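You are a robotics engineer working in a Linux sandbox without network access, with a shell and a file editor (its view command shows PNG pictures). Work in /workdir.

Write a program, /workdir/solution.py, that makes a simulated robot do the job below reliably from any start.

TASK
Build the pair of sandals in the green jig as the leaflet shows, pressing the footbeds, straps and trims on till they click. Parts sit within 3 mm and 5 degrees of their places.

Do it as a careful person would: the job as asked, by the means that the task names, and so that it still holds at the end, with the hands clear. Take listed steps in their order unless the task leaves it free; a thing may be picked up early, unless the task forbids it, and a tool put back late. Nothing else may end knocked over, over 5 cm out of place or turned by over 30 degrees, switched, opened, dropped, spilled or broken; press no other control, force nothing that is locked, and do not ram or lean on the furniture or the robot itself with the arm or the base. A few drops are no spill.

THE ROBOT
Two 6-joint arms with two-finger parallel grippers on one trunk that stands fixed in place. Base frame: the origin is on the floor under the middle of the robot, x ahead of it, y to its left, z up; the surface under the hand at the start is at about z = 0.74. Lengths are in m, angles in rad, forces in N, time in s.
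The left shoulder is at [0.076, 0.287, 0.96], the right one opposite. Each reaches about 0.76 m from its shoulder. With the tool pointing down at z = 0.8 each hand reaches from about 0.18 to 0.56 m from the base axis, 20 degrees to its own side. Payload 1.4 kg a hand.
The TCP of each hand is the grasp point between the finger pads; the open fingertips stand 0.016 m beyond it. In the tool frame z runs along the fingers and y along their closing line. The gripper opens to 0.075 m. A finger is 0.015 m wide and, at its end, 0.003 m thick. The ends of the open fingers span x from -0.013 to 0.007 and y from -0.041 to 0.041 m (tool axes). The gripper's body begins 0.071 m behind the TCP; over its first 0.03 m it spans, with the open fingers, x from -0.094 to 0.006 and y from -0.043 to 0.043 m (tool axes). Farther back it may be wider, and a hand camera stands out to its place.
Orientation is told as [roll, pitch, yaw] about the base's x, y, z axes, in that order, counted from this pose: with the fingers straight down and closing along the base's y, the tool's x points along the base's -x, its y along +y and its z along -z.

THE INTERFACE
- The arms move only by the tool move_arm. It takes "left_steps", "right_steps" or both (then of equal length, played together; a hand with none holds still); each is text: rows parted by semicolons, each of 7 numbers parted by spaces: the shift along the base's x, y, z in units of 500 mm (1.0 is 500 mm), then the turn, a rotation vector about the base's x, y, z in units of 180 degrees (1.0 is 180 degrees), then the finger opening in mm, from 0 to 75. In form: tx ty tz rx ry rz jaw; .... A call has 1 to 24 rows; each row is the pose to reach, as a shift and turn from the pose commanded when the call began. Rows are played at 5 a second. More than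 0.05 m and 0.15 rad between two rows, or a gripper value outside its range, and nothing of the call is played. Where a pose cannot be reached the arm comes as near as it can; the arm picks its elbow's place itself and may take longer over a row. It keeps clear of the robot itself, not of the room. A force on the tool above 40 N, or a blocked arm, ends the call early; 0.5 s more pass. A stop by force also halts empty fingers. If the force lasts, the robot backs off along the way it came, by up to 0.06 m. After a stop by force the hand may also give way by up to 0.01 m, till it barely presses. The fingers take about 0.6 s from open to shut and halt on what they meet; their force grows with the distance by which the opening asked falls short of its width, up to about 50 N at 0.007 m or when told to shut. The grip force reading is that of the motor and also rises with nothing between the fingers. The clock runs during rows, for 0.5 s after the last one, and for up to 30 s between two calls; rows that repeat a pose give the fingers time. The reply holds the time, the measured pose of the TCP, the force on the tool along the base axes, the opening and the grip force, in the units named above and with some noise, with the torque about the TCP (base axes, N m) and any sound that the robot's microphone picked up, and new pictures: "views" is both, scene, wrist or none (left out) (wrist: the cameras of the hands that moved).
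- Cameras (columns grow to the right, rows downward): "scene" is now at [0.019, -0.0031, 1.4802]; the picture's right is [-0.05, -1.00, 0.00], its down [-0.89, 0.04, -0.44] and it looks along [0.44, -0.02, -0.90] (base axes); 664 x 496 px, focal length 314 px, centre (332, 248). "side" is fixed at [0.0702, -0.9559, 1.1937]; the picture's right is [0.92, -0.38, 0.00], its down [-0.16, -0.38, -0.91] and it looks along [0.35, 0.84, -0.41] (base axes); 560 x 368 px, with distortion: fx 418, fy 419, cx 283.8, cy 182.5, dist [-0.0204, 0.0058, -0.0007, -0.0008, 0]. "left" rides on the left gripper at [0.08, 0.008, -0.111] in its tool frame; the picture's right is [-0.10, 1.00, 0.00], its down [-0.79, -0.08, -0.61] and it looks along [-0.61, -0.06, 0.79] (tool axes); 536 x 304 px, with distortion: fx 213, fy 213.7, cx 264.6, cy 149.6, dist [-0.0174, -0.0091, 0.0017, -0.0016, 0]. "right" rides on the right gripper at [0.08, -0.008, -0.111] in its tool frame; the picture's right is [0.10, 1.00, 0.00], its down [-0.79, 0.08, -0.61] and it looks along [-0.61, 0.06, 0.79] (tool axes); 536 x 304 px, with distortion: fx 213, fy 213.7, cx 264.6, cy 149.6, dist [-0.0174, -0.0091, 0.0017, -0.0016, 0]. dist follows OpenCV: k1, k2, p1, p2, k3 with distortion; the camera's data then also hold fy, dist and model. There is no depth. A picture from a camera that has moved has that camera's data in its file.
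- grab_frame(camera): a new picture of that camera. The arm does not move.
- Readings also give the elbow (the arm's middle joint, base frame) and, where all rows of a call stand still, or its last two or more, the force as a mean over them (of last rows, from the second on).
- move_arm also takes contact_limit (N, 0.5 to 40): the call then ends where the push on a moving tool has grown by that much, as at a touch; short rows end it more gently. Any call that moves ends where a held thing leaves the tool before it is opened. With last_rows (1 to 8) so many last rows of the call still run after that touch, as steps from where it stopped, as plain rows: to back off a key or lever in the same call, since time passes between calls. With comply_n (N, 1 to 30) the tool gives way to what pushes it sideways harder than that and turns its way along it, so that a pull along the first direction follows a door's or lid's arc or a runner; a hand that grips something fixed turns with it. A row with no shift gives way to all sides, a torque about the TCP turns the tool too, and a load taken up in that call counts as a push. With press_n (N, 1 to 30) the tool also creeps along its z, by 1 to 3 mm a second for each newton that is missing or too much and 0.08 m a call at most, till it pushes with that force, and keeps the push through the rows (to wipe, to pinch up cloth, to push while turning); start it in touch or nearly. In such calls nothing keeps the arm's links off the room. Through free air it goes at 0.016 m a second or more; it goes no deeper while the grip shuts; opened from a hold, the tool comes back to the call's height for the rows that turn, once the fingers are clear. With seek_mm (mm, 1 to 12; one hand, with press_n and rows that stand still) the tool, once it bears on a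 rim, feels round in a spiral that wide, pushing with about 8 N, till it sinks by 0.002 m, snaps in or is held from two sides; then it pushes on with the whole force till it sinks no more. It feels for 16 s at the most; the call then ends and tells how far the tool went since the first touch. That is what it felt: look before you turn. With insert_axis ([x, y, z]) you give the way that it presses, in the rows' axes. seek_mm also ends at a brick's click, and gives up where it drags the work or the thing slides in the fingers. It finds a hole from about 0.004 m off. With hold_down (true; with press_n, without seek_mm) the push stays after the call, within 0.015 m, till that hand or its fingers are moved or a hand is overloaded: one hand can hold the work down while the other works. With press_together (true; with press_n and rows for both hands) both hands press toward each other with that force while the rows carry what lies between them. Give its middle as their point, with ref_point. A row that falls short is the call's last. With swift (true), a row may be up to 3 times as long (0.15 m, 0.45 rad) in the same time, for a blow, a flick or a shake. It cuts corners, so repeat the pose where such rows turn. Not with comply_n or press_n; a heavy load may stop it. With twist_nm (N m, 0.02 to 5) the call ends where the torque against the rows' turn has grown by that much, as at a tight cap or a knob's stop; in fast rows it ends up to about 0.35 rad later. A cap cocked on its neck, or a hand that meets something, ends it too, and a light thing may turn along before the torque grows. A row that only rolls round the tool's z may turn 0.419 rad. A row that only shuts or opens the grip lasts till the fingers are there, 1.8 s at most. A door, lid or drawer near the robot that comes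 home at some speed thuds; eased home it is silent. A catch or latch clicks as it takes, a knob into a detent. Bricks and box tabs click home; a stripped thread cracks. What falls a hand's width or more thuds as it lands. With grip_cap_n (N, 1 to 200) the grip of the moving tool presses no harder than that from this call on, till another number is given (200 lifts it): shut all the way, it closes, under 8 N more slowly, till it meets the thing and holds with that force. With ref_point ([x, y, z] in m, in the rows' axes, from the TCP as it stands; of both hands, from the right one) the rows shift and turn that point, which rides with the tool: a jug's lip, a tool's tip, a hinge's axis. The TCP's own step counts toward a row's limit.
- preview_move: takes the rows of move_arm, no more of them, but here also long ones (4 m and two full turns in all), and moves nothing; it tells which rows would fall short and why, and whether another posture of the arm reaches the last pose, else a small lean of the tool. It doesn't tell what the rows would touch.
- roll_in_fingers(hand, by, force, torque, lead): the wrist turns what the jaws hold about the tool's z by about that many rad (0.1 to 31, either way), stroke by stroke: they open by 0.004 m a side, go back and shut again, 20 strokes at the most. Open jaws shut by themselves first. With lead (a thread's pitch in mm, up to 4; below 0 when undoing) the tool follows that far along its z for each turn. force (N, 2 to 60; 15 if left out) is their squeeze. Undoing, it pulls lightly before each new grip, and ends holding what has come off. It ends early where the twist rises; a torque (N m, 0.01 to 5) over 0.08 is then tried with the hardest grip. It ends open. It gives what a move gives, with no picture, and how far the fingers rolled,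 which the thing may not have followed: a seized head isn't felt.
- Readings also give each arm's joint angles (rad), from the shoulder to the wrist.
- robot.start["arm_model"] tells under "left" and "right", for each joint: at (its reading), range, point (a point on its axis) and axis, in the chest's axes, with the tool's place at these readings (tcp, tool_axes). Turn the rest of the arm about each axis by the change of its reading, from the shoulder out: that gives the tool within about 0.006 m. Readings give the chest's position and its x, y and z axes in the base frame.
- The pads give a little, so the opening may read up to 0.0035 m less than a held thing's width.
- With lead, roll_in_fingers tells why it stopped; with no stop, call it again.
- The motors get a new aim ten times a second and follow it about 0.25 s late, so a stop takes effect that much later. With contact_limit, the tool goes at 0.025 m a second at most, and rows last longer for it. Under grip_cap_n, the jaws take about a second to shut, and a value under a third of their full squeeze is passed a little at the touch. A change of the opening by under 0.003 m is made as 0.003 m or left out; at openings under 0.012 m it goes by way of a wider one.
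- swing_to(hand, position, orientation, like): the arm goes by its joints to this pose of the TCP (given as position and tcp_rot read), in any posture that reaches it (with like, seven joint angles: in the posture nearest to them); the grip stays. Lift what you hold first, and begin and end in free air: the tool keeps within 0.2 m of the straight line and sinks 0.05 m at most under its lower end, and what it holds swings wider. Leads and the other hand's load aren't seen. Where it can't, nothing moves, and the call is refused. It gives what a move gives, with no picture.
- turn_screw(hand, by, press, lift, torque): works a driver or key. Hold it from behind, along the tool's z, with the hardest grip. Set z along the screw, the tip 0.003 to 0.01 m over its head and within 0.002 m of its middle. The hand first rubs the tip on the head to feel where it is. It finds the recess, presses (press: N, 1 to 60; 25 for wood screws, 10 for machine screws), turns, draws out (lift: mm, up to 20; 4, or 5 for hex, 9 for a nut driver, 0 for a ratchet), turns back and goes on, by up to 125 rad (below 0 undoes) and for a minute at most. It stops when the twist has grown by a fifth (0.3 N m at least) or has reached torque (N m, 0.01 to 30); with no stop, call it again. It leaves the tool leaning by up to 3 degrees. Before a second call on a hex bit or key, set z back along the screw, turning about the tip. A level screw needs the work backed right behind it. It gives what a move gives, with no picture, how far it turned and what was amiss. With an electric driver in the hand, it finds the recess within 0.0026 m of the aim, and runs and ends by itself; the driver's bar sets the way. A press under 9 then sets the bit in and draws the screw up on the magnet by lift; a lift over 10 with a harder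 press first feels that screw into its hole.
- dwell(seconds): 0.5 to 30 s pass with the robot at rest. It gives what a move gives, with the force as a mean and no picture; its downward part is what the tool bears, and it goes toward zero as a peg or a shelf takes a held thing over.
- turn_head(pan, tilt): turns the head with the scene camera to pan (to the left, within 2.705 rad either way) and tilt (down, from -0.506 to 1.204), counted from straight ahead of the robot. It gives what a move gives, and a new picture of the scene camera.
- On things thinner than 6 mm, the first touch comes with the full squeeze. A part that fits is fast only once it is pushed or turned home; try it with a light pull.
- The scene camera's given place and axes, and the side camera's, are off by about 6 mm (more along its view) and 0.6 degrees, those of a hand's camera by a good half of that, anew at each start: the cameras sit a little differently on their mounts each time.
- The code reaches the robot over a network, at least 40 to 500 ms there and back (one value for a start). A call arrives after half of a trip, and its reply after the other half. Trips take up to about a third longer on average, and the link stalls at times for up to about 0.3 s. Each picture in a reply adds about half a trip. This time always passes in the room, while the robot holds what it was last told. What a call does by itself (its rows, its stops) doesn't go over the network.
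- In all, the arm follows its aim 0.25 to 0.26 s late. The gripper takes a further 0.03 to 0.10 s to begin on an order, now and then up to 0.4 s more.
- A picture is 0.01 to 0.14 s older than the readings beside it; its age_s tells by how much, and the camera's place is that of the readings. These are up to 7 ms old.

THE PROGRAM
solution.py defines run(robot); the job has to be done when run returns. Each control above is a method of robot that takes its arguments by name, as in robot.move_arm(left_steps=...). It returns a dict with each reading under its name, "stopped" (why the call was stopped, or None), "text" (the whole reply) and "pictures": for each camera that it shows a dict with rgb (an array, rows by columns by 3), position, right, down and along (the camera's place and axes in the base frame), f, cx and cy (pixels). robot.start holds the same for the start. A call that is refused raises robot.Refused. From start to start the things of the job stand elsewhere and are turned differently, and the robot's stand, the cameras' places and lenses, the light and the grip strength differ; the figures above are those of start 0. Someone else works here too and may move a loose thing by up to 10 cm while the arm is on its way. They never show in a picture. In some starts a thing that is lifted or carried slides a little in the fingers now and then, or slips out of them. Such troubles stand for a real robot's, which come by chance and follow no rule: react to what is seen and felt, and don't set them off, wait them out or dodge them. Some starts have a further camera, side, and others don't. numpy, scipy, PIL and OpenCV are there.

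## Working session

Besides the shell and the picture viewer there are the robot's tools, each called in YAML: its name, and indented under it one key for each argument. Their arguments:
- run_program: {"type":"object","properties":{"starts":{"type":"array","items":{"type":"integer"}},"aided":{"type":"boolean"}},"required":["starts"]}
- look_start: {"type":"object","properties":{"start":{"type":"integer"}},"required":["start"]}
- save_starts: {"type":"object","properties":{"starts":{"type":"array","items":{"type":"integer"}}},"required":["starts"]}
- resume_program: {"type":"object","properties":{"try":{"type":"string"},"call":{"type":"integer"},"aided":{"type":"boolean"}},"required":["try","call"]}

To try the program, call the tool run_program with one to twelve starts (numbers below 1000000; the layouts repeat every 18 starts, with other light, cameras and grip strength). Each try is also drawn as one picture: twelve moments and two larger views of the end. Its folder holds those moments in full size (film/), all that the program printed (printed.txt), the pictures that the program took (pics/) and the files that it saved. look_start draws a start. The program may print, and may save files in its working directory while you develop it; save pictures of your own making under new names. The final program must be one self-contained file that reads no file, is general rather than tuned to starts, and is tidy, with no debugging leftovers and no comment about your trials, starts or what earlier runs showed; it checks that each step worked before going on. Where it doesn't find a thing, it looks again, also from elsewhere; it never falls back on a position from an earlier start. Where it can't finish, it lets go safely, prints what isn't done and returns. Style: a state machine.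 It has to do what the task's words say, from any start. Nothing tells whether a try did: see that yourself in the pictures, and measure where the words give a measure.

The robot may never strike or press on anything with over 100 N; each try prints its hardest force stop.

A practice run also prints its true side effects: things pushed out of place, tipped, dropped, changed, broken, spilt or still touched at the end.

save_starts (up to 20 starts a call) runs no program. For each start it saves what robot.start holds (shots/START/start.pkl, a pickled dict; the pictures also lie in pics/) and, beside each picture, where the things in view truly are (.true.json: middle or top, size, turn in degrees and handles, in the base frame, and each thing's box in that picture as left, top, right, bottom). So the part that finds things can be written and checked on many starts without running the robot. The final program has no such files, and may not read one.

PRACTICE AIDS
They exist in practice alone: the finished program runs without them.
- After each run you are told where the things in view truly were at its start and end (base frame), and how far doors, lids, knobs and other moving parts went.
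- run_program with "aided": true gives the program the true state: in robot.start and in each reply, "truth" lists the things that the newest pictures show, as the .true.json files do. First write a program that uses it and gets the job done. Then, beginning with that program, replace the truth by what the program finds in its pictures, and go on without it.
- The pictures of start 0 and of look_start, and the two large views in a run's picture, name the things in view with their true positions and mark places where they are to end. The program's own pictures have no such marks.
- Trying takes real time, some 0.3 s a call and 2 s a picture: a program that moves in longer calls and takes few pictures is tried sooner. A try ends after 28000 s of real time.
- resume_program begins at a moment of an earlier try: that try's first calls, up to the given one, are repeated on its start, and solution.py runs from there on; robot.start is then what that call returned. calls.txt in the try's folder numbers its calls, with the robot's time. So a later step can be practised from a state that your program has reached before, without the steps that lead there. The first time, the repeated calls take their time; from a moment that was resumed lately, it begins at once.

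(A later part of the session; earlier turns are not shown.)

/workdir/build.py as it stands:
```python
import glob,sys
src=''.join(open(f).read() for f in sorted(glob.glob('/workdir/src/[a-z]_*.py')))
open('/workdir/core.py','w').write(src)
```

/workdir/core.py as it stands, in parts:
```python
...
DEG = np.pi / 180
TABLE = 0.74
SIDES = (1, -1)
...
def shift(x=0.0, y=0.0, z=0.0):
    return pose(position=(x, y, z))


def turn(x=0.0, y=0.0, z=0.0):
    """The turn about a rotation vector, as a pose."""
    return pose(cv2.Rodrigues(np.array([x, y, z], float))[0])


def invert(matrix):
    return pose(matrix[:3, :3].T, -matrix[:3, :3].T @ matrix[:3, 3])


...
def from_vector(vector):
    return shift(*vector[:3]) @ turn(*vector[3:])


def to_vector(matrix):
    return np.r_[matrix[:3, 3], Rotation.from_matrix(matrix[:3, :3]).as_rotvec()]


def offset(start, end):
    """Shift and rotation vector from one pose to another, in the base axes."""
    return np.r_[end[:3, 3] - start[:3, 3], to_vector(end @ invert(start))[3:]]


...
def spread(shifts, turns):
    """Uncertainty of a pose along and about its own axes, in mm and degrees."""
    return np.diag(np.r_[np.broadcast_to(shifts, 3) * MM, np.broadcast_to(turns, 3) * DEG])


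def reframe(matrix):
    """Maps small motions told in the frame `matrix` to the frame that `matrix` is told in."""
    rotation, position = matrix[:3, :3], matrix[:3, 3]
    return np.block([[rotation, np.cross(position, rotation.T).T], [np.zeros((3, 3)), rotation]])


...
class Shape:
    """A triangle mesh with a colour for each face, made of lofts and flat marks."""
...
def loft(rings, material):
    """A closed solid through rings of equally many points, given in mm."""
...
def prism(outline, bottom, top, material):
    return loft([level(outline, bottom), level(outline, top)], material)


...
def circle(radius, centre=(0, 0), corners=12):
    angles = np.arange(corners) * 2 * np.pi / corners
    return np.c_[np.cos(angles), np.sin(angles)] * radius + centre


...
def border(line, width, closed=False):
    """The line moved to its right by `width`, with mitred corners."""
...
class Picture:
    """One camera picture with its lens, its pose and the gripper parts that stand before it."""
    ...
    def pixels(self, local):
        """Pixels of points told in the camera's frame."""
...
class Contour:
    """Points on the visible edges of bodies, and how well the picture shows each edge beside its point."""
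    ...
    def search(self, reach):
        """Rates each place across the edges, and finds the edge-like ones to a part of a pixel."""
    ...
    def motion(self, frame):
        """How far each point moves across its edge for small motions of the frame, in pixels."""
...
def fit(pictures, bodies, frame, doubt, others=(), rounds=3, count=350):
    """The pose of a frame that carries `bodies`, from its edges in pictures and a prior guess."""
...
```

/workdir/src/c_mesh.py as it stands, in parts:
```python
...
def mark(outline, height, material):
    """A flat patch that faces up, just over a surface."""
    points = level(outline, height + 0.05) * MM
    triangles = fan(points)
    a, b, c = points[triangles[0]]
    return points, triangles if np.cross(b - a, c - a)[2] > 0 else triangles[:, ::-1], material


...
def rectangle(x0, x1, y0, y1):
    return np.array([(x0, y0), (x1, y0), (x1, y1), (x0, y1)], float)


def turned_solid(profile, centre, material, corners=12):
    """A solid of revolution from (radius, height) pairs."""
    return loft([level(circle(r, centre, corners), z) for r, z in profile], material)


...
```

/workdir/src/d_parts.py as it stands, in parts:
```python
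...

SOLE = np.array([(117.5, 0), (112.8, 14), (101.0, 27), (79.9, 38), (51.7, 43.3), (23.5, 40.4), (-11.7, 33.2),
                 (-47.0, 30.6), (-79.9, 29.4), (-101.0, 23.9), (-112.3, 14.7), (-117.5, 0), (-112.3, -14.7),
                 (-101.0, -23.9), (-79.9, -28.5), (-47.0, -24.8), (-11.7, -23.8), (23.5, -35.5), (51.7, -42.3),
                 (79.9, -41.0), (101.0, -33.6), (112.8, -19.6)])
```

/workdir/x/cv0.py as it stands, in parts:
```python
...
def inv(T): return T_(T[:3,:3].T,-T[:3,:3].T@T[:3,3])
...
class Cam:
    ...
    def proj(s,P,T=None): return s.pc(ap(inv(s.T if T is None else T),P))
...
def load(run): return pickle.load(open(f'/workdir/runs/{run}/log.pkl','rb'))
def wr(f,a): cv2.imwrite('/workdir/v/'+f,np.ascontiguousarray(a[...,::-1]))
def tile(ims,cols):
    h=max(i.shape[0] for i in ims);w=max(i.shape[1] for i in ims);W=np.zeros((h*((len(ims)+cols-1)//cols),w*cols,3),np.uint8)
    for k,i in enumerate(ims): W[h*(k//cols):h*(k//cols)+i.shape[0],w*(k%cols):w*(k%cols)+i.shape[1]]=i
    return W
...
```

View /workdir/start0/pics/000_scene.png

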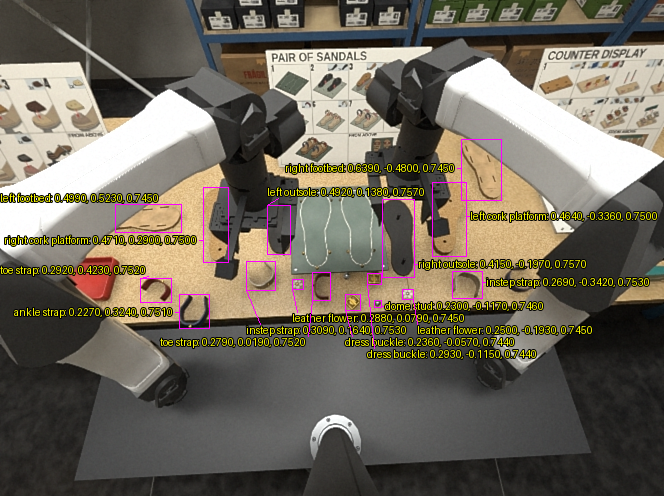

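```bash
cd /workdir && ls v runs runs/007_start13 | head -150; cat mont.py x/kin3.py; ls shots/0 shots/0/pics; head -c 1500 shots/0/pics/*scene*.true.json
```

```text
runs:
002_start1
003_start1
004_start1
005_start12
006_start1
006_start10
006_start13
007_start13

runs/007_start13:
calls.txt
film
film.png
log.pkl
pics
printed.txt
solution.py

v:
a.png
b.png
import sys,glob
from PIL import Image,ImageDraw
def mont(files,dst,cols=3,scale=1.0,rot=True,box=None):
    ims=[]
    for f in files:
        im=Image.open(f).convert('RGB')
        if box: im=im.crop(box)
        if rot and ('left' in f or 'right' in f): im=im.rotate(180)
        if scale!=1: im=im.resize((int(im.width*scale),int(im.height*scale)),Image.LANCZOS)
        ImageDraw.Draw(im).text((3,3),f.split('/')[-1],fill=(255,255,0));ims.append(im)
    w=max(i.width for i in ims);h=max(i.height for i in ims)
    W=Image.new('RGB',(w*min(cols,len(ims)),h*((len(ims)+cols-1)//cols)))
    for i,im in enumerate(ims): W.paste(im,(w*(i%cols),h*(i//cols)))
    W.save(dst)
if __name__=='__main__':
    mont(sys.argv[4:],sys.argv[1],int(sys.argv[2]),float(sys.argv[3]))
from kin2 import *
for run in sorted({f['run'] for f in F}):
    G=[f for f in F if f['run']==run];L=load(run)
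    Mn={h:[f['M'] for f in G if f['h']==h][0] for h in SG}
    for h in SG:
        play=np.zeros(6);qp=None;S={}
        for i,e in enumerate(L):
            q=ik(h,np.array(e['o'][h+'_position']),rpy(*e['o'][h+'_tcp_rot']))
            if qp is not None: play=np.clip(play+(q-qp)/.003,-1,1)
            qp=q;S[i]=play
        for f in G:
            if f['h']==h: f['play']=S[f['i']]
    def res(x,use,raw=False):
        J=T_(Rz(x[2]),[x[0]+.45,x[1],.746+x[3]]);out=[]
        for f in G:
            y=x[5:][:30] if f['h']=='left' else x[35:]
            q=f['q']+y[:6]+y[12:18]*f['g']+use[0]*y[18:24]*f['play']+use[1]*y[24:30]*(f['qc']-f['q'])*100
            T=chain(f['h'],q)[0]@ex(y[6:12])@Mn[f['h']];Tm=f['T'].copy();Tm[:3,3]*=1+x[4]
            e=ln(Mn[f['h']]@inv(T)@J@Tm@inv(Mn[f['h']]));out.append(e)
        out=np.array(out)
        if raw: return out
        pr=np.r_[[10,10,10,.003,.01],np.tile(np.r_[[.05]*6,[.004]*3,[.02]*3,[.02]*6,[.005]*6,[.005]*6],2)]
        return np.r_[(out/([.0005]*3+[.002]*3)).ravel(),x/pr]
    x=gn(lambda x:res(x,(0,0)),65,2);e=res(x,(0,0),1);G=[f for f,r in zip(G,e) if np.linalg.norm(r[3:])<.03]
    for use in [(0,0),(1,0),(0,1),(1,1)]:
        x=gn(lambda x:res(x,use),65,3);e=res(x,use,1)
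        print(run,len(G),use,'rms mm/mrad',np.round(e.std(0)*1000,2),x[:5])
        if use==(1,1):
            for y in (x[5:35],x[35:]): print('   ',np.round(y*1000,1).reshape(5,6).tolist())
    if run=='006_start1':
        for f,r in list(zip(G,res(x,(0,0),1))):
          if f['e']['tag']=='small': print(f['h'][0],np.round(r*1000,1),np.round((f['qc']-f['q'])*1000),np.round(1000*(f['Tt'][:3,3]-f['e']['cmd'][f['h']][0]),1),np.round(1000*f['Tt'][:3,3],1),np.round(1000*(f['T']@inv(Mn[f['h']]))[:3,3],1))
shots/0:
pics
start.pkl

shots/0/pics:
000_left.json
000_left.png
000_left.true.json
000_right.json
000_right.png
000_right.true.json
000_scene.json
000_scene.png
000_scene.true.json
000_side.json
000_side.png
000_side.true.json
{"time_s": 0.0, "things": [{"name": "left outsole", "centre": [0.492, 0.138, 0.757], "size": [0.086, 0.235, 0.035], "yaw": -82.0, "tilt": 0, "foot_top_z": [0.74, 0.775], "box": [267, 205, 290, 254]}, {"name": "left cork platform", "centre": [0.464, -0.336, 0.75], "size": [0.086, 0.235, 0.02], "yaw": -108.0, "tilt": 0, "foot_top_z": [0.74, 0.76], "box": [432, 182, 466, 256]}, {"name": "right outsole", "centre": [0.415, -0.197, 0.757], "size": [0.086, 0.235, 0.035], "yaw": -93.0, "tilt": 0, "foot_top_z": [0.74, 0.775], "box": [382, 199, 414, 277]}, {"name": "right cork platform", "centre": [0.471, 0.29, 0.75], "size": [0.086, 0.235, 0.02], "yaw": -82.0, "tilt": 0, "foot_top_z": [0.74, 0.76], "box": [203, 187, 228, 262]}, {"name": "left footbed", "centre": [0.499, 0.523, 0.745], "size": [0.086, 0.235, 0.011], "yaw": -177.0, "tilt": 0, "foot_top_z": [0.74, 0.751], "box": [115, 204, 181, 232]}, {"name": "toe strap", "centre": [0.292, 0.423, 0.752], "size": [0.065, 0.024, 0.042], "yaw": 61.0, "tilt": 90, "foot_top_z": [0.74, 0.764], "box": [140, 278, 171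, 302]}, {"name": "leather flower", "centre": [0.288, 0.079, 0.745], "size": [0.027, 0.027, 0.01], "yaw": 137.0, "tilt": 0, "foot_top_z": [0.74, 0.749], "box": [292, 279, 303, 289]}, {"name": "instep strap", "centre": [0.309, 0.164, 0.753], "size": [0.063, 0.026, 0.058], "yaw": -52.0, "tilt": 90, "foot_top_z": [0.74, 0.766], "box": [246, 261, 275, 290]}, {"name": "dress buckle", "centre": [0.236, -0.057, 0.744], "size": [0.034, 0.02
```

```bash
cd /workdir && cat x/kin4.py | head -40; python3 -c "
import pickle,collections
V=pickle.load(open('views.pkl','rb'))
print(len(V));print(collections.Counter((v['run'],v['h'],str(v['tag'])) for v in V))
print({k:type(x) for k,x in V[0].items()})
print(V[0]['t'])
"
```

```text
from kin2 import *
OUT=[]
for run in sorted({f['run'] for f in F}):
    G=[f for f in F if f['run']==run];L=load(run)
    Mn={h:[f['M'] for f in G if f['h']==h][0] for h in SG};S={}
    for h in SG:
        play=np.zeros(6);qp=None
        for i,e in enumerate(L):
            q=ik(h,np.array(e['o'][h+'_position']),rpy(*e['o'][h+'_tcp_rot']))
            if qp is not None: play=np.clip(play+(q-qp)/.003,-1,1)
            qp=q;S[i,h]=(q,play,grav(h,q))
    def camT(x,i,h):
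        y=x[5:][:24] if h=='left' else x[29:];q,play,g=S[i,h]
        return chain(h,q+y[:6]+y[12:18]*g+y[18:24]*play)[0]@ex(y[6:12])@Mn[h]
    def res(x,raw=False):
        J=T_(Rz(x[2]),[x[0]+.45,x[1],.746+x[3]]);out=[]
        for f in G:
            Tm=f['T'].copy();Tm[:3,3]*=1+x[4]
            out.append(ln(Mn[f['h']]@inv(camT(x,f['i'],f['h']))@J@Tm@inv(Mn[f['h']])))
        out=np.array(out)
        if raw: return out
        pr=np.r_[[10,10,10,.0001,.01],np.tile(np.r_[[.05]*6,[.004]*3,[.01]*3,[.01]*6,[.003]*6],2)]
        return np.r_[(out/([.0005]*3+[.002]*3)).ravel(),x/pr]
    x=gn(res,53,2);e=res(x,1);G=[f for f,r in zip(G,e) if np.linalg.norm(r[3:])<.03];x=gn(res,53,3);print(x[:5])
    tr={t['name']+str(t['centre'][1]>x[1]):t for t in [e for e in L if e['tag']=='scene'][0]['o']['truth']}
    for i,h,e,c in shots(L,lambda t:t!='scene'):
        c.T=camT(x,i,h);t=None
        if e['tag'] in tr:
            t=min([u for u in e['o']['truth'] if u['name']==tr[e['tag']]['name']] or [tr[e['tag']]],key=lambda u:np.linalg.norm(np.subtract(u['centre'],tr[e['tag']]['centre'])))
        OUT.append(dict(run=run,i=i,h=h,c=c,tag=e['tag'],t=t,J=T_(Rz(x[2]),[x[0]+.45,x[1],.74]),M=Mn[h]))
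pickle.dump(OUT,open('/workdir/views.pkl','wb'))Traceback (most recent call last):
  File "<string>", line 3, in <module>
    V=pickle.load(open('views.pkl','rb'))
ModuleNotFoundError: No module named 'cv0'
```

```bash
cd /workdir && cat x/kin2.py x/kin1.py | head -80; cat > x/t1.py <<'E'
from cv0 import *
import collections
V=pickle.load(open('/workdir/views.pkl','rb'))
print(len(V));print(collections.Counter((v['run'][4:],v['t']['name'] if v['t'] else str(v['tag'])) for v in V))
E
cd x && python3 t1.py
```

```text
from kin1 import *
def gn(res,n,it=5):
    x=np.zeros(n)
    for k in range(it):
        r=res(x);J=np.stack([(res(x+np.eye(n)[i]*1e-6)-r)/1e-6 for i in range(n)],1)
        x=x-np.linalg.lstsq(J,r,rcond=None)[0]
    return x
if __name__=='__main__':
  for run in sorted({f['run'] for f in F}):
    G=[f for f in F if f['run']==run]
    Mn={h:[f['M'] for f in G if f['h']==h][0] for h in SG}
    def res(x,use,raw=False):
        J=T_(Rz(x[2]),[x[0]+.45,x[1],.746+x[3]]);out=[]
        for f in G:
            y=x[5:][:24] if f['h']=='left' else x[29:]
            q=f['q']+y[:6]+use[0]*y[12:18]*f['g']+use[1]*y[18:24]*np.tanh(f['g']/.1)
            T=chain(f['h'],q)[0]@ex(y[6:12])@Mn[f['h']];Tm=f['T'].copy();Tm[:3,3]*=1+x[4]
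            e=ln(Mn[f['h']]@inv(T)@J@Tm@inv(Mn[f['h']]));out.append(e)
        out=np.array(out)
        if raw: return out
        pr=np.r_[[10,10,10,.003,.01],np.tile(np.r_[[.05]*6,[.004]*3,[.05]*3,[.02]*6,[.02]*6],2)]
        return np.r_[(out/([.0005]*3+[.003]*3)).ravel(),x/pr]
    for use in [(0,0),(1,0),(1,1)]:
        x=gn(lambda x:res(x,use),53,3);e=res(x,use,1)
        print(run,use,'rms mm/mrad',np.round(e.std(0)*1000,2),x[:5])
        if use!=(0,0):
            for y in (x[5:29],x[29:]): print('   ',np.round(y*1000,1).reshape(4,6).tolist())
    if run=='006_start10':
        for f,r in list(zip(G,e))[:28]: print(f['h'][0],f['e']['tag'],np.round(r*1000,1),np.round((f['qc']-f['q'])*1000),np.round(f['g'],2))
from cv0 import *
from scipy.optimize import least_squares
F,V=pickle.load(open('/workdir/ba2.pkl','rb'))
F=[f for f in F if f['h']!='scene' and f['s']<.2]
def chain(h,q):
    R=Rz(q[0]);o=np.array([.06,.3*SG[h],.96]);p=o+R@[.02,0,0];P=[o,p];A=[np.array([0,0,1.]),R[:,1]]
    R=R@Ry(q[1]);p=p+R@[0,0,.264];P.append(p);A.append(R[:,1])
    R=R@Ry(q[2]-np.pi/2);p=p+R@[.245,0,.06];P.append(p);A.append(R[:,1])
    R=R@Ry(q[3]);p=p+R@[.074,0,0];P+=[p,p];A.append(R[:,2])
    R=R@Rz(q[4])@Rx(q[5]);A.append(R[:,0]);p=p+R@[.1663,0,-.044]
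    return T_(R@RREF,p),np.array(P),np.array(A)
def grav(h,q):
    T,P,A=chain(h,q);C=[(P[1]+P[2])/2,(P[2]+P[3])/2,(P[3]+P[4])/2,P[4],ap(T,[-.035,0,-.1])];M=[1.47,.98,.47,.4,.7];first=[1,2,3,4,5]
    return np.array([sum(m*np.cross(c-P[j],[0,0,-9.81])@A[j] for c,m,k in zip(C,M,first) if k>=j) for j in range(6)])
for f in F:
    o=f['e']['o'];h=f['h'];f['Tt']=T_(rpy(*o[h+'_tcp_rot']),o[h+'_position']);f['M']=inv(f['Tt'])@f['c'].T
    f['qj']=q_of(h,o[h+'_joint angles']);f['q']=ik(h,f['Tt'][:3,3],f['Tt'][:3,:3]);f['g']=grav(h,f['q'])
    f['qc']=ik(h,*f['e']['cmd'][h])
if __name__=='__main__':
  for run in sorted({f['run'] for f in F}):
    G=[f for f in F if f['run']==run]
    for h in SG: 
        M=np.array([ln(f['M']) for f in G if f['h']==h]);print(h,M.mean(0),M.std(0))
    print('q diff',np.std([f['q']-f['qj'] for f in G],0))
    Mn={h:[f['M'] for f in G if f['h']==h][0] for h in SG}
    def res(x,use,raw=False):
        J=T_(Rz(x[2]),[x[0],x[1],.746+x[3]]);out=[]
        for f in G:
            y=x[5:][:24] if f['h']=='left' else x[29:]
            q=f['q']+y[:6]+use[0]*y[12:18]*f['g']+use[1]*y[18:24]*np.tanh(f['g']/.1)
            T=chain(f['h'],q)[0]@ex(y[6:12])@Mn[f['h']];Tm=f['T'].copy();Tm[:3,3]*=1+x[4]
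            e=ln(Mn[f['h']]@inv(T)@J@Tm@inv(Mn[f['h']]));out.append(e)
        out=np.array(out)
        if raw: return out
        pr=np.r_[[10,10,10,.003,.01],np.tile(np.r_[[.05]*6,[.004]*3,[.05]*3,[.02]*6,[.02]*6],2)]
        return np.r_[(out/([.0005]*3+[.003]*3)).ravel(),x/pr]
    for use in [(0,0),(1,0),(1,1)]:
        x=np.zeros(53);x[0]=.45;r=least_squares(res,x,args=(use,),loss='soft_l1',max_nfev=12);x=r.x;e=res(x,use,1)
        print(run,use,'rms mm/mrad',np.round(e.std(0)*1000,2),x[:5])
        if use!=(0,0):
            for y in (x[5:29],x[29:]): print('   ',np.round(y*1000,1).reshape(4,6).tolist())
267
Counter({('start1', 'jig'): 36, ('start10', 'jig'): 36, ('start13', 'jig'): 36, ('start1', 'small'): 20, ('start10', 'small'): 20, ('start13', 'small'): 20, ('start1', 'toe strap'): 8, ('start1', 'instep strap'): 8, ('start13', 'toe strap'): 8, ('start13', 'instep strap'): 8, ('start10', 'toe strap'): 5, ('start1', 'left outsole'): 4, ('start1', 'right cork platform'): 4, ('start1', 'left footbed'): 4, ('start1', 'ankle strap'): 4, ('start10', 'left outsole'): 4, ('start10', 'right cork platform'): 4, ('start10', 'left footbed'): 4, ('start10', 'instep strap'): 4, ('start13', 'left outsole'): 4, ('start13', 'right cork platform'): 4, ('start13', 'left footbed'): 4, ('start13', 'ankle strap'): 4, ('start1', 'leather flower'): 2, ('start1', 'dress buckle'): 2, ('start10', 'dress buckle'): 2, ('start10', 'ankle strap'): 2, ('start13', 'leather flower'): 2, ('start13', 'dress buckle'): 2, ('start13', 'dome stud'): 2})
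```

```bash
cd /workdir/x && cat > t2.py <<'E'
from cv0 import *
import sys
V=pickle.load(open('/workdir/views.pkl','rb'))
names=sys.argv[2].split(',');r=int(sys.argv[3]);z=float(sys.argv[4])
ims=[]
for v in V:
    if v['t'] and any(n in v['t']['name'] for n in names):
        c=v['c'];u=c.proj(np.array(v['t']['centre']))
        p=cv2.getRectSubPix(c.rgb,(2*r,2*r),tuple(map(float,u)))[::-1,::-1]
        ims.append(cv2.resize(p,None,fx=z,fy=z,interpolation=cv2.INTER_CUBIC))
ims=ims[::int(sys.argv[6])] if len(sys.argv)>6 else ims
wr(sys.argv[1],tile(ims,int(sys.argv[5])))
print(len(ims))
E
python3 t2.py a.png strap 75 1.6 6 2; python3 t2.py b.png flower,buckle,dome 36 4 6
```

```text
26
12
```

View /workdir/v/a.png

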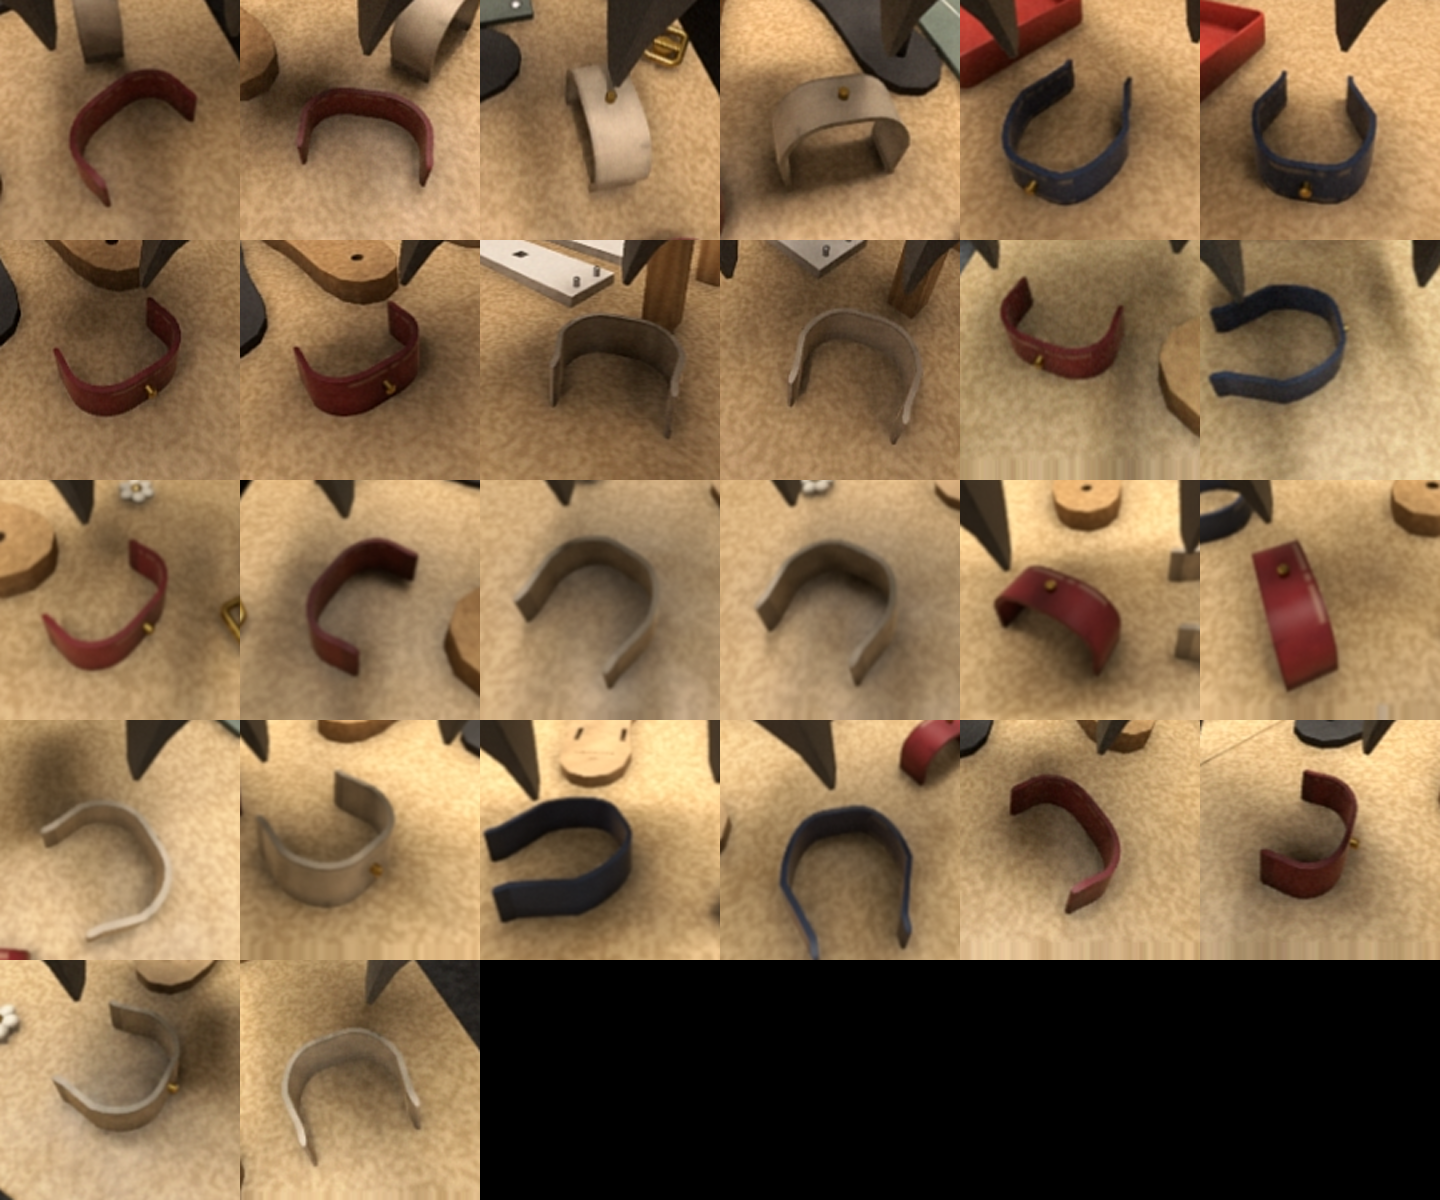

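View /workdir/v/b.png

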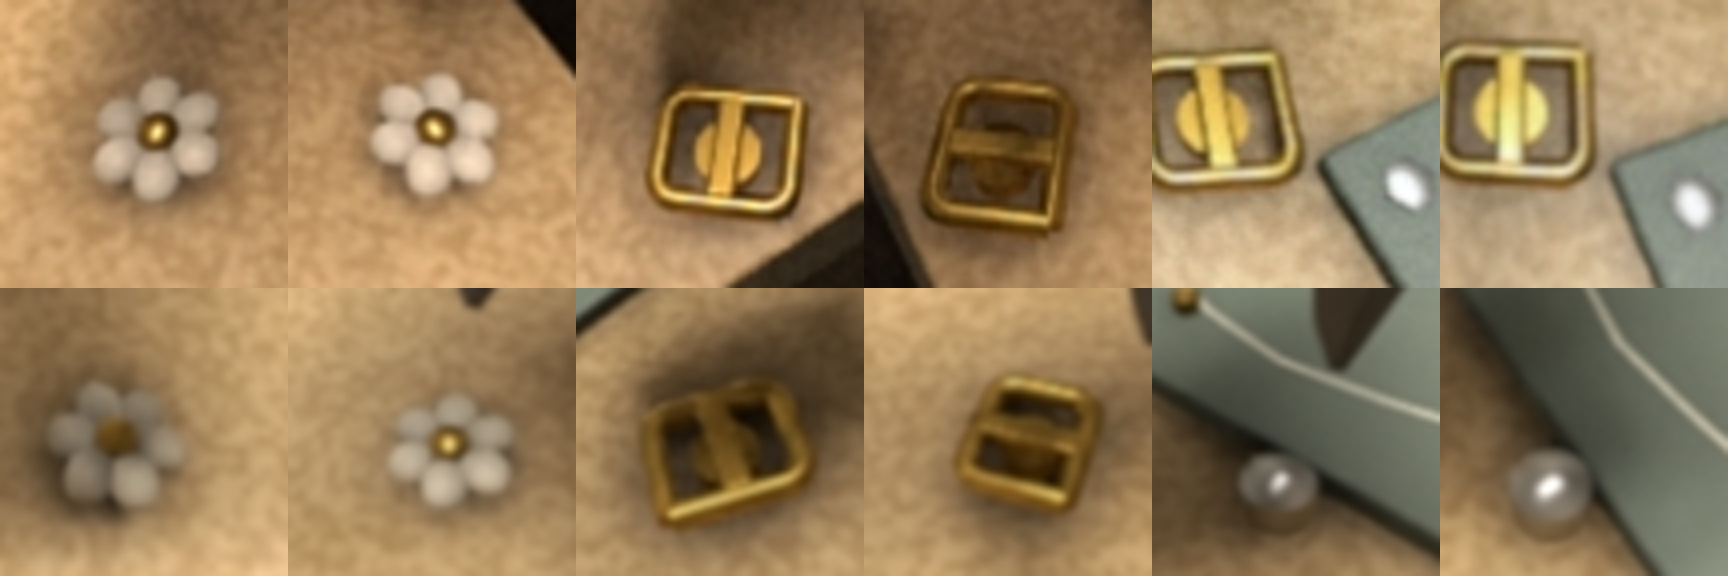

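```bash
cd /workdir && python3 - <<'E'
s=open('src/d_parts.py').read()
s=s[:s.index('SOLE = ')]
s+='''SOLE = np.array([(117.5, 0), (112.8, 14), (101.0, 27), (79.9, 38), (51.7, 43.3), (23.5, 40.4), (-11.7, 33.2),
                 (-47.0, 30.6), (-79.9, 29.4), (-101.0, 23.9), (-112.3, 14.7), (-117.5, 0), (-112.3, -14.7),
                 (-101.0, -23.9), (-79.9, -28.5), (-47.0, -24.8), (-11.7, -23.8), (23.5, -35.5), (51.7, -42.3),
                 (79.9, -41.0), (101.0, -33.6), (112.8, -19.6)])


def strap_shape(kind, tab, knee, wide, shoulder, flat, crown, thick, band, post, top):
    angles = np.linspace(0, np.pi / 2, 6)
    half = np.vstack([[(tab, 0), (tab, 2), (tab, knee)],
                      np.c_[flat + (wide - flat) * np.cos(angles), shoulder + (crown - shoulder) * np.sin(angles)]])
    line = np.vstack([half, half[::-1] * (-1, 1)])
    taper = np.r_[0.4, np.ones(len(line) - 2), 0.4]
    outer, inner = border(line, taper * thick / 2), border(line, -taper * thick / 2)
    rings = [[(-x, *a), (x, *a), (x, *b), (-x, *b)] for x, a, b in zip(band / 2 - 1 + taper, outer, inner)]
    return Shape([loft(rings, kind), prism(circle(post, corners=8), crown + thick / 2, top, "brass")])
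'''
open('src/d_parts.py','w').write(s)
E
python3 build.py
cat > x/sf.py <<'E'
import sys;sys.path.insert(0,'/workdir');sys.path.insert(0,'/workdir/x')
import pickle,time
import cv0
from cv0 import wr,tile,load
from core import *
np.set_printoptions(precision=3,suppress=True,linewidth=170)
def pic(c):
    return Picture(dict(rgb=c.rgb,f=c.f[0],fy=c.f[1],cx=c.c[0],cy=c.c[1],dist=c.k,right=c.T[:3,0],down=c.T[:3,1],along=c.T[:3,2],position=c.T[:3,3]))
def draw(P,bodies,r=75,z=3,others=(),centre=None,count=900):
    c=Contour(P,bodies,others,count)
    u=centre if centre is not None else (c.pixels.min(0)+c.pixels.max(0))/2 if len(c.pixels) else P.centre
    rx,ry=(r,r) if np.isscalar(r) else r
    M=np.array([[-z,0,rx*z+u[0]*z],[0,-z,ry*z+u[1]*z]],float)
    im=cv2.warpAffine(np.clip(P.rgb,0,255).astype(np.uint8),M,(int(2*rx*z),int(2*ry*z)),flags=cv2.INTER_CUBIC)
    if len(c.pixels):
      for p in c.pixels@M[:,:2].T+M[:,2]:
        x,y=np.rint(p).astype(int)
        if 0<=x<im.shape[1] and 0<=y<im.shape[0]: im[y,x]=(0,255,255)
    return im
def views(): return pickle.load(open('/workdir/views.pkl','rb'))
def shapefit(items,make,p0,sp,extra=None,iters=6,count=400,verbose=True):
    """items: dict(P,T,T0,D); make(p,item)->Shape; extra(p)->normalised residuals"""
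    p=np.array(p0,float);sp=np.array(sp,float);n=len(p)
    for it in range(iters):
        H=np.diag(1/sp**2);g=(np.array(p0)-p)/sp**2;cache={};back=[];rms=[]
        if extra:
            r=np.array(extra(p));J=np.stack([(np.array(extra(p+np.eye(n)[i]*.01))-r)/.01 for i in range(n)],1);H=H+J.T@J;g=g-J.T@r
        for I in items:
            k=I.get('key')
            if k not in cache:
                S=make(p,I);cache[k]=S,np.stack([(make(p+np.eye(n)[i]*.01,I).points-S.points)/.01 for i in range(n)],-1)
            S,dP=cache[k];P=I['P']
            e=fit([P],[(S,np.eye(4))],I['T'],I['D']*.15,rounds=1,count=count) ;I['T']=e.pose;I['sup']=e.support
            c=Contour(P,[(S,I['T'])],(),count)
            if len(c.local)<10: continue
            c.search(3);A=c.motion(I['T']);a,b=c.source[:,1].astype(int),c.source[:,2].astype(int);s=c.source[:,3][:,None,None]
            B=np.einsum('nk,nkp->np',A[:,:3],dP[a]*(1-s)+dP[b]*s)
            wd=max(.5,1.5-.25*it);cl=c.rating/(1+(c.found/wd)**2)**2;j=cl.argmax(1);i=np.arange(len(j));r=c.found[i,j];w=cl[i,j]*c.worth*min(c.pitch,5)/5/.4**2
            Di=np.linalg.inv(I['D']);x=Di@to_vector(invert(I['T0'])@I['T'])
            Haa=A.T@(A*w[:,None])+Di.T@Di;Hab=A.T@(B*w[:,None]);ga=A.T@(w*r)-Di.T@x
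            K=np.linalg.inv(Haa);H=H+B.T@(B*w[:,None])-Hab.T@K@Hab;g=g+B.T@(w*r)-Hab.T@K@ga;back.append((I,K,ga,Hab));rms.append(np.sqrt((w*r*r).sum()/w.sum()))
        d=np.linalg.solve(H,g);p=p+d
        for I,K,ga,Hab in back: I['T']=I['T']@from_vector(K@(ga-Hab@d))
        if verbose and (it==iters-1 or verbose>1): print(it,'rms %.3f sup %.2f'%(np.mean(rms),np.mean([I['sup'] for I in items])),np.round(p,2).tolist())
    if verbose: print('  sd',np.round(np.sqrt(np.diag(np.linalg.inv(H))),2).tolist())
    return p
E
cat > x/s1.py <<'E'
from sf import *
V=views();out={}
G=dict(toe=[30,9,31,20,12,35.5,3,24,2,42],instep=[27,9,30,30,12,51.5,3,26,2,58],ankle=[19.5,9,29.5,42,12,69.5,3,22,2,76])
ims=[]
for k,p in G.items():
    S=strap_shape(k,*p);items=[]
    for v in V:
        t=v['t']
        if not t or t['name']!=k+' strap': continue
        P=pic(v['c']);best=None;t0=time.time()
        for a in range(0,360,90):
            T=shift(*t['centre'])@turn(z=(t['yaw']+a)*DEG)@turn(y=np.pi/2*(t['tilt']>45))@shift(z=-p[-1]/2000)
            D=reframe(invert(T)@shift(*t['centre']))@spread((6,6,2),(1.5,1.5,4))
            e=fit([P],[(S,np.eye(4))],T,D)
            if best is None or e.support>best[0].support: best=e,a,T,D
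        e,a,T,D=best
        print(k,v['run'],t['tilt'],t['yaw'],a,'%.2f'%e.support,np.round(offset(T,e.pose)*1000,1),'%.2fs'%((time.time()-t0)/4)) if len(items)%4==0 else 0
        items.append(dict(P=P,T=e.pose,T0=T,D=D,sup=e.support))
    out[k]=items
    ims+=[draw(I['P'],[(S,I['T'])],60,2) for I in items[::max(1,len(items)//6)][:6]]
pickle.dump(out,open('/tmp/straps.pkl','wb'))
wr('a.png',tile(ims,6))
E
cd x && python3 s1.py
```

```text
toe 006_start1 90 31.0 270 0.63 [-2.7  1.1 -1.8  0.1  7.5 -5.5] 0.06s
toe 006_start1 90 -90.0 270 0.62 [-2.5 -2.8 -0.6 11.1 -2.1  4. ] 0.06s
toe 006_start10 90 -13.0 270 0.50 [-16.8  14.9   0.3   4.3  14.2  24.7] 0.05s
toe 006_start10 90 -113.0 270 0.56 [-3.2  4.6 -1.3  7.   3.1 17.8] 0.06s
toe 006_start13 0 -121.0 90 0.78 [-7.7 12.8 -0.4 -3.7 12.  24. ] 0.05s
toe 006_start13 90 22.0 270 0.66 [  4.1   3.5  -1.1  -2.6 -10.8  15.6] 0.06s
instep 006_start1 0 -90.0 270 0.70 [ -1.    1.1   0.9   0.4   1.1 -40.2] 0.06s
instep 006_start1 90 25.0 270 0.55 [ -5.8  -8.8  -2.1  -0.7  12.  -32.2] 0.05s
instep 006_start10 90 141.0 270 0.52 [ 0.4  2.1 -0.8 -6.8 -5.9 -2.2] 0.07s
instep 006_start13 90 -8.0 270 0.42 [-8.4  9.9  0.8 -6.4  4.6 60.8] 0.06s
instep 006_start13 90 4.0 270 0.42 [  8.    3.2   0.8 -20.5   2.4  -1.9] 0.06s
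ankle 006_start1 90 -71.0 270 0.47 [-2.3  2.3 -1.5 16.8  7.2 -5.1] 0.05s
ankle 006_start10 90 92.0 90 0.38 [-11.9  13.    2.6  30.3   3.8 -24. ] 0.05s
ankle 006_start13 90 34.0 270 0.39 [-11.5  14.7   0.2   7.   12.1  55. ] 0.05s
```

View /workdir/v/a.png

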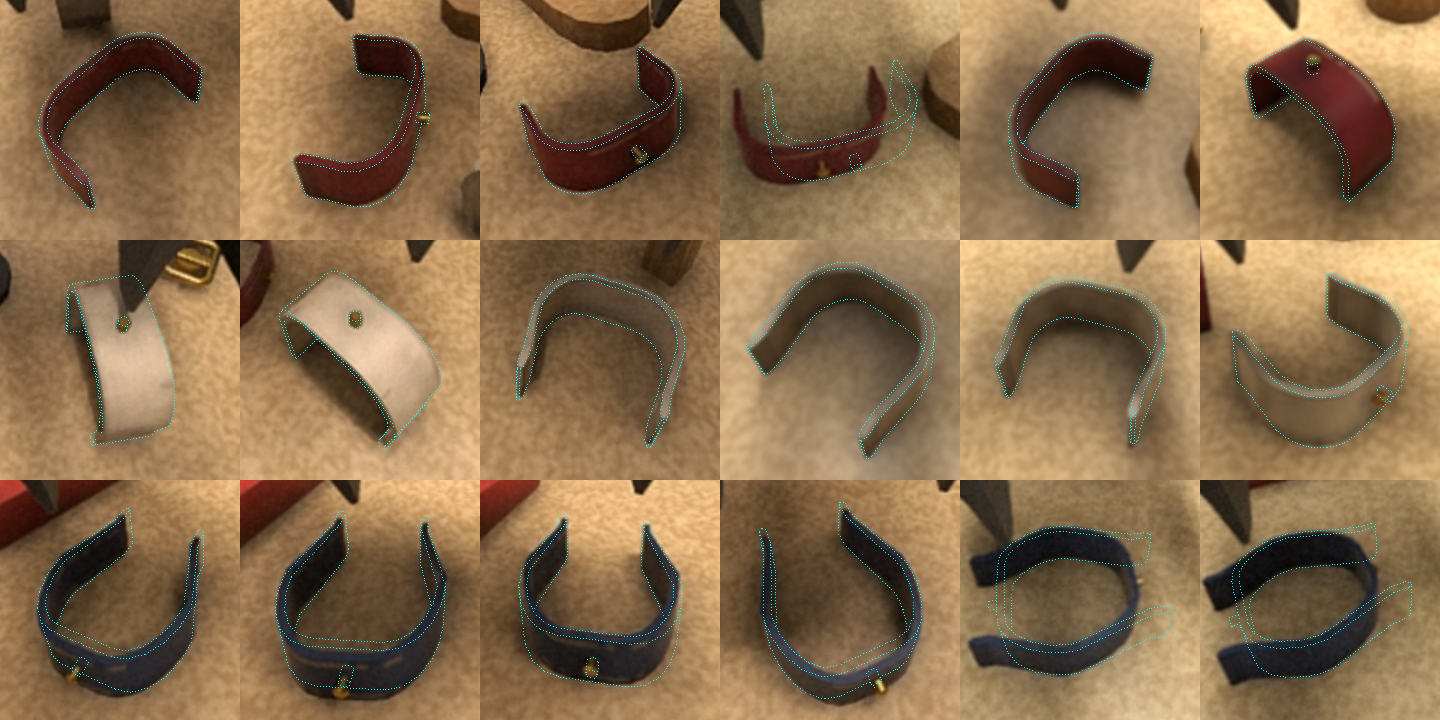

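```bash
cd /workdir/x && cat > s1.py <<'E'
from sf import *
V=views();out={}
G=dict(toe=[30,9,31,20,10,35.5,3,24,2,42],instep=[27,9,30,28,9,51.5,3,26,2,58],ankle=[19.5,9,29.5,38,8,69.5,3,22,2,76])
W=dict(toe=65,instep=63,ankle=62)
ims=[]
for k,p0 in G.items():
  p=p0
  for rep in range(3):
    S=strap_shape(k,*p);items=[]
    for v in V:
        t=v['t']
        if not t or t['name']!=k+' strap': continue
        P=pic(v['c']);best=None
        T=shift(*t['centre'])@turn(z=(t['yaw']+270)*DEG)@turn(y=np.pi/2*(t['tilt']>45))@shift(z=-p[-1]/2000)
        F=reframe(invert(T)@shift(*t['centre']));D=F@spread((15,15,1.5),(1,1,4))
        e=max((fit([P],[(S,np.eye(4))],shift(a,b)@T,F@spread((6,6,1.5),(1,1,4))) for a,b in [(0,0),(-.012,.012),(.006,0)]),key=lambda e:e.support)
        items.append(dict(P=P,T=e.pose,T0=T,D=D,sup=e.support))
    m=np.median([I['sup'] for I in items]);items=[I for I in items if I['sup']>m-.15]
    print(k,len(items),m)
    p1=shapefit(items,lambda p,I:strap_shape(k,*p),p,[2,2,2,5,5,2,1,.3,.5,.3],lambda p:[(2*p[2]+p[6]-W[k])/.3,(p[7]-p0[7])/.2,(p[9]-p0[9])/.2],verbose=rep==2)
    p=p1
  S=strap_shape(k,*p);out[k]=items,p
  ims+=[draw(I['P'],[(S,I['T'])],48,3) for I in items[::max(1,len(items)//5)][:5]]
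pickle.dump(out,open('/tmp/straps.pkl','wb'))
wr('a.png',tile(ims,5))
E
python3 s1.py
```

```text
toe 20 0.6451008534951697
toe 19 0.7883891135130354
toe 20 0.7818648825350618
5 rms 0.210 sup 0.77 [30.29, 7.56, 31.17, 17.14, 8.75, 36.05, 1.62, 24.73, 2.18, 41.97]
  sd [0.06, 0.72, 0.07, 0.18, 0.2, 0.09, 0.03, 0.08, 0.09, 0.11]
instep 19 0.6276263125815184
instep 18 0.705713562283913
instep 18 0.7080825843147538
5 rms 0.205 sup 0.70 [26.7, 7.08, 30.16, 24.89, 7.33, 51.65, 3.21, 26.21, 2.36, 57.8]
  sd [0.06, 0.32, 0.06, 0.18, 0.21, 0.12, 0.03, 0.09, 0.08, 0.13]
ankle 10 0.6746567688397109
ankle 10 0.8348927166332207
ankle 10 0.8325086613276802
5 rms 0.205 sup 0.81 [19.58, 7.77, 29.68, 34.04, 7.46, 69.62, 3.06, 21.93, 2.33, 75.94]
  sd [0.06, 0.18, 0.07, 0.15, 0.14, 0.15, 0.03, 0.09, 0.11, 0.14]
```

View /workdir/v/a.png

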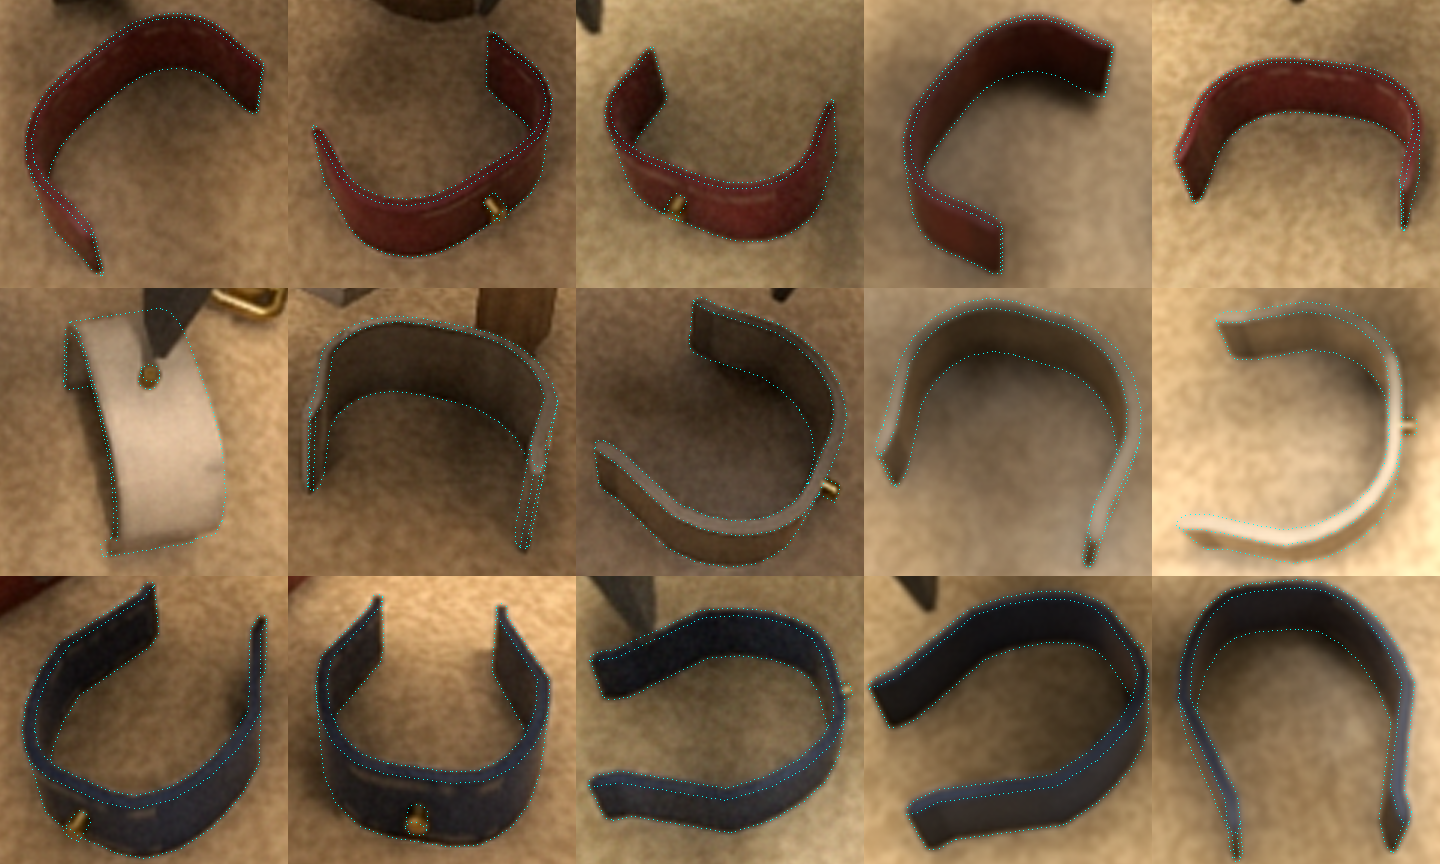

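```bash
cd /workdir && cat >> src/d_parts.py <<'E'


def sole_shape(kind, side, outline, thick, pegs, radius, slots, tip):
    outline = np.array(outline) * (1, side)
    pieces = [prism(outline, 0, thick, kind)]
    for x, y in pegs:
        if kind == "outsole":
            pieces.append(turned_solid([(radius, thick), (radius, tip - 3), (radius - 1.5, tip)], (x, y * side), kind, 8))
        elif kind == "cork":
            pieces.append(mark(circle(radius, (x, y * side)), thick, "hole"))
    for x, y, tab, length, width in slots:
        for leg in SIDES:
            slot = rectangle(-length / 2, length / 2, -width / 2, width / 2) + (x, y * side + leg * tab)
            pieces.append(mark(slot, thick, "hole"))
    return Shape(pieces)
E
python3 build.py; cd x; cat > s2.py <<'E'
from sf import *
V=views();out={};ims=[]
SL=[(75,0,30.3,25,4),(29,3,26.7,27,4),(-49,3,19.6,23,4)]
for k,th,r in [('outsole',10,3.5),('cork',20,4.2),('footbed',11,4)]:
    items=[]
    for v in V:
        t=v['t']
        if not t or k not in t['name']: continue
        side=1 if 'left' in t['name'] else -1
        S=sole_shape(k,side,SOLE,th,[(50,0),(-82,0)],r,SL if k=='footbed' else [],35)
        P=pic(v['c']);T=shift(*t['centre'][:2],TABLE)@turn(z=(t['yaw']+90)*DEG)
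        e=max((fit([P],[(S,np.eye(4))],shift(a,b)@T,spread((6,6,1.5),(1,1,3))) for a,b in [(0,0),(-.012,.012),(.006,0)]),key=lambda e:e.support)
        print(k,v['run'],'%.2f'%e.support,np.round(offset(T,e.pose)*1000,1))
        items.append(dict(P=P,T=e.pose,T0=T,D=spread((15,15,1.5),(1,1,3)),sup=e.support,key=(k,side)))
    out[k]=items
    ims+=[draw(I['P'],[(S,I['T'])],(120,100),1.5) for I in items[1::3]]
pickle.dump(out,open('/tmp/soles.pkl','wb'))
wr('a.png',tile(ims,4))
E
python3 s2.py | awk 'NR%2==0'
```

```text
outsole 006_start1 0.89 [ -1.8  -0.9  -5.3 -11.7   1.3   3.8]
outsole 006_start1 0.72 [-1.9 -0.3 -3.7  0.2  7.4 -0.8]
outsole 006_start10 0.86 [-12.9  13.2  -3.8  23.  -11.4  23.2]
outsole 006_start10 0.91 [-13.2  13.9  -4.1 -19.8  -0.1  16.6]
outsole 006_start13 0.63 [-7.2 14.6 -3.6 19.7  0.6 19.4]
outsole 006_start13 0.77 [-5.2 14.4 -3.7 -3.4 -2.  19.7]
cork 006_start1 0.90 [-2.9 -0.2 -2.6  9.9  4.2 -5.1]
cork 006_start1 0.78 [-5.2  1.6 -1.3 10.  11.6 -8.4]
cork 006_start10 0.88 [-16.1  15.5  -1.7  21.9   4.7  19.4]
cork 006_start10 0.82 [-16.1  14.4  -0.6  -6.1  -1.6  20.4]
cork 006_start13 0.76 [-8.9 15.9 -1.4 19.  -6.4 18.9]
cork 006_start13 0.86 [-9.2 15.1 -2.3 -0.2 -0.6 25.4]
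footbed 006_start1 0.55 [-4.1  1.8 -0.1 -5.3 -7.6  9.1]
footbed 006_start1 0.48 [-3.8  0.2 -0.8  5.6  9.   4. ]
footbed 006_start10 0.61 [-20.3  16.3  -0.2   2.   -4.3   9. ]
footbed 006_start10 0.41 [-18.9  20.5   0.4   0.9   0.7  32.4]
footbed 006_start13 0.50 [-15.8  17.   -1.1   3.3  13.1  15.6]
footbed 006_start13 0.60 [-12.7  17.5  -0.5   2.6  11.2  18.4]
```

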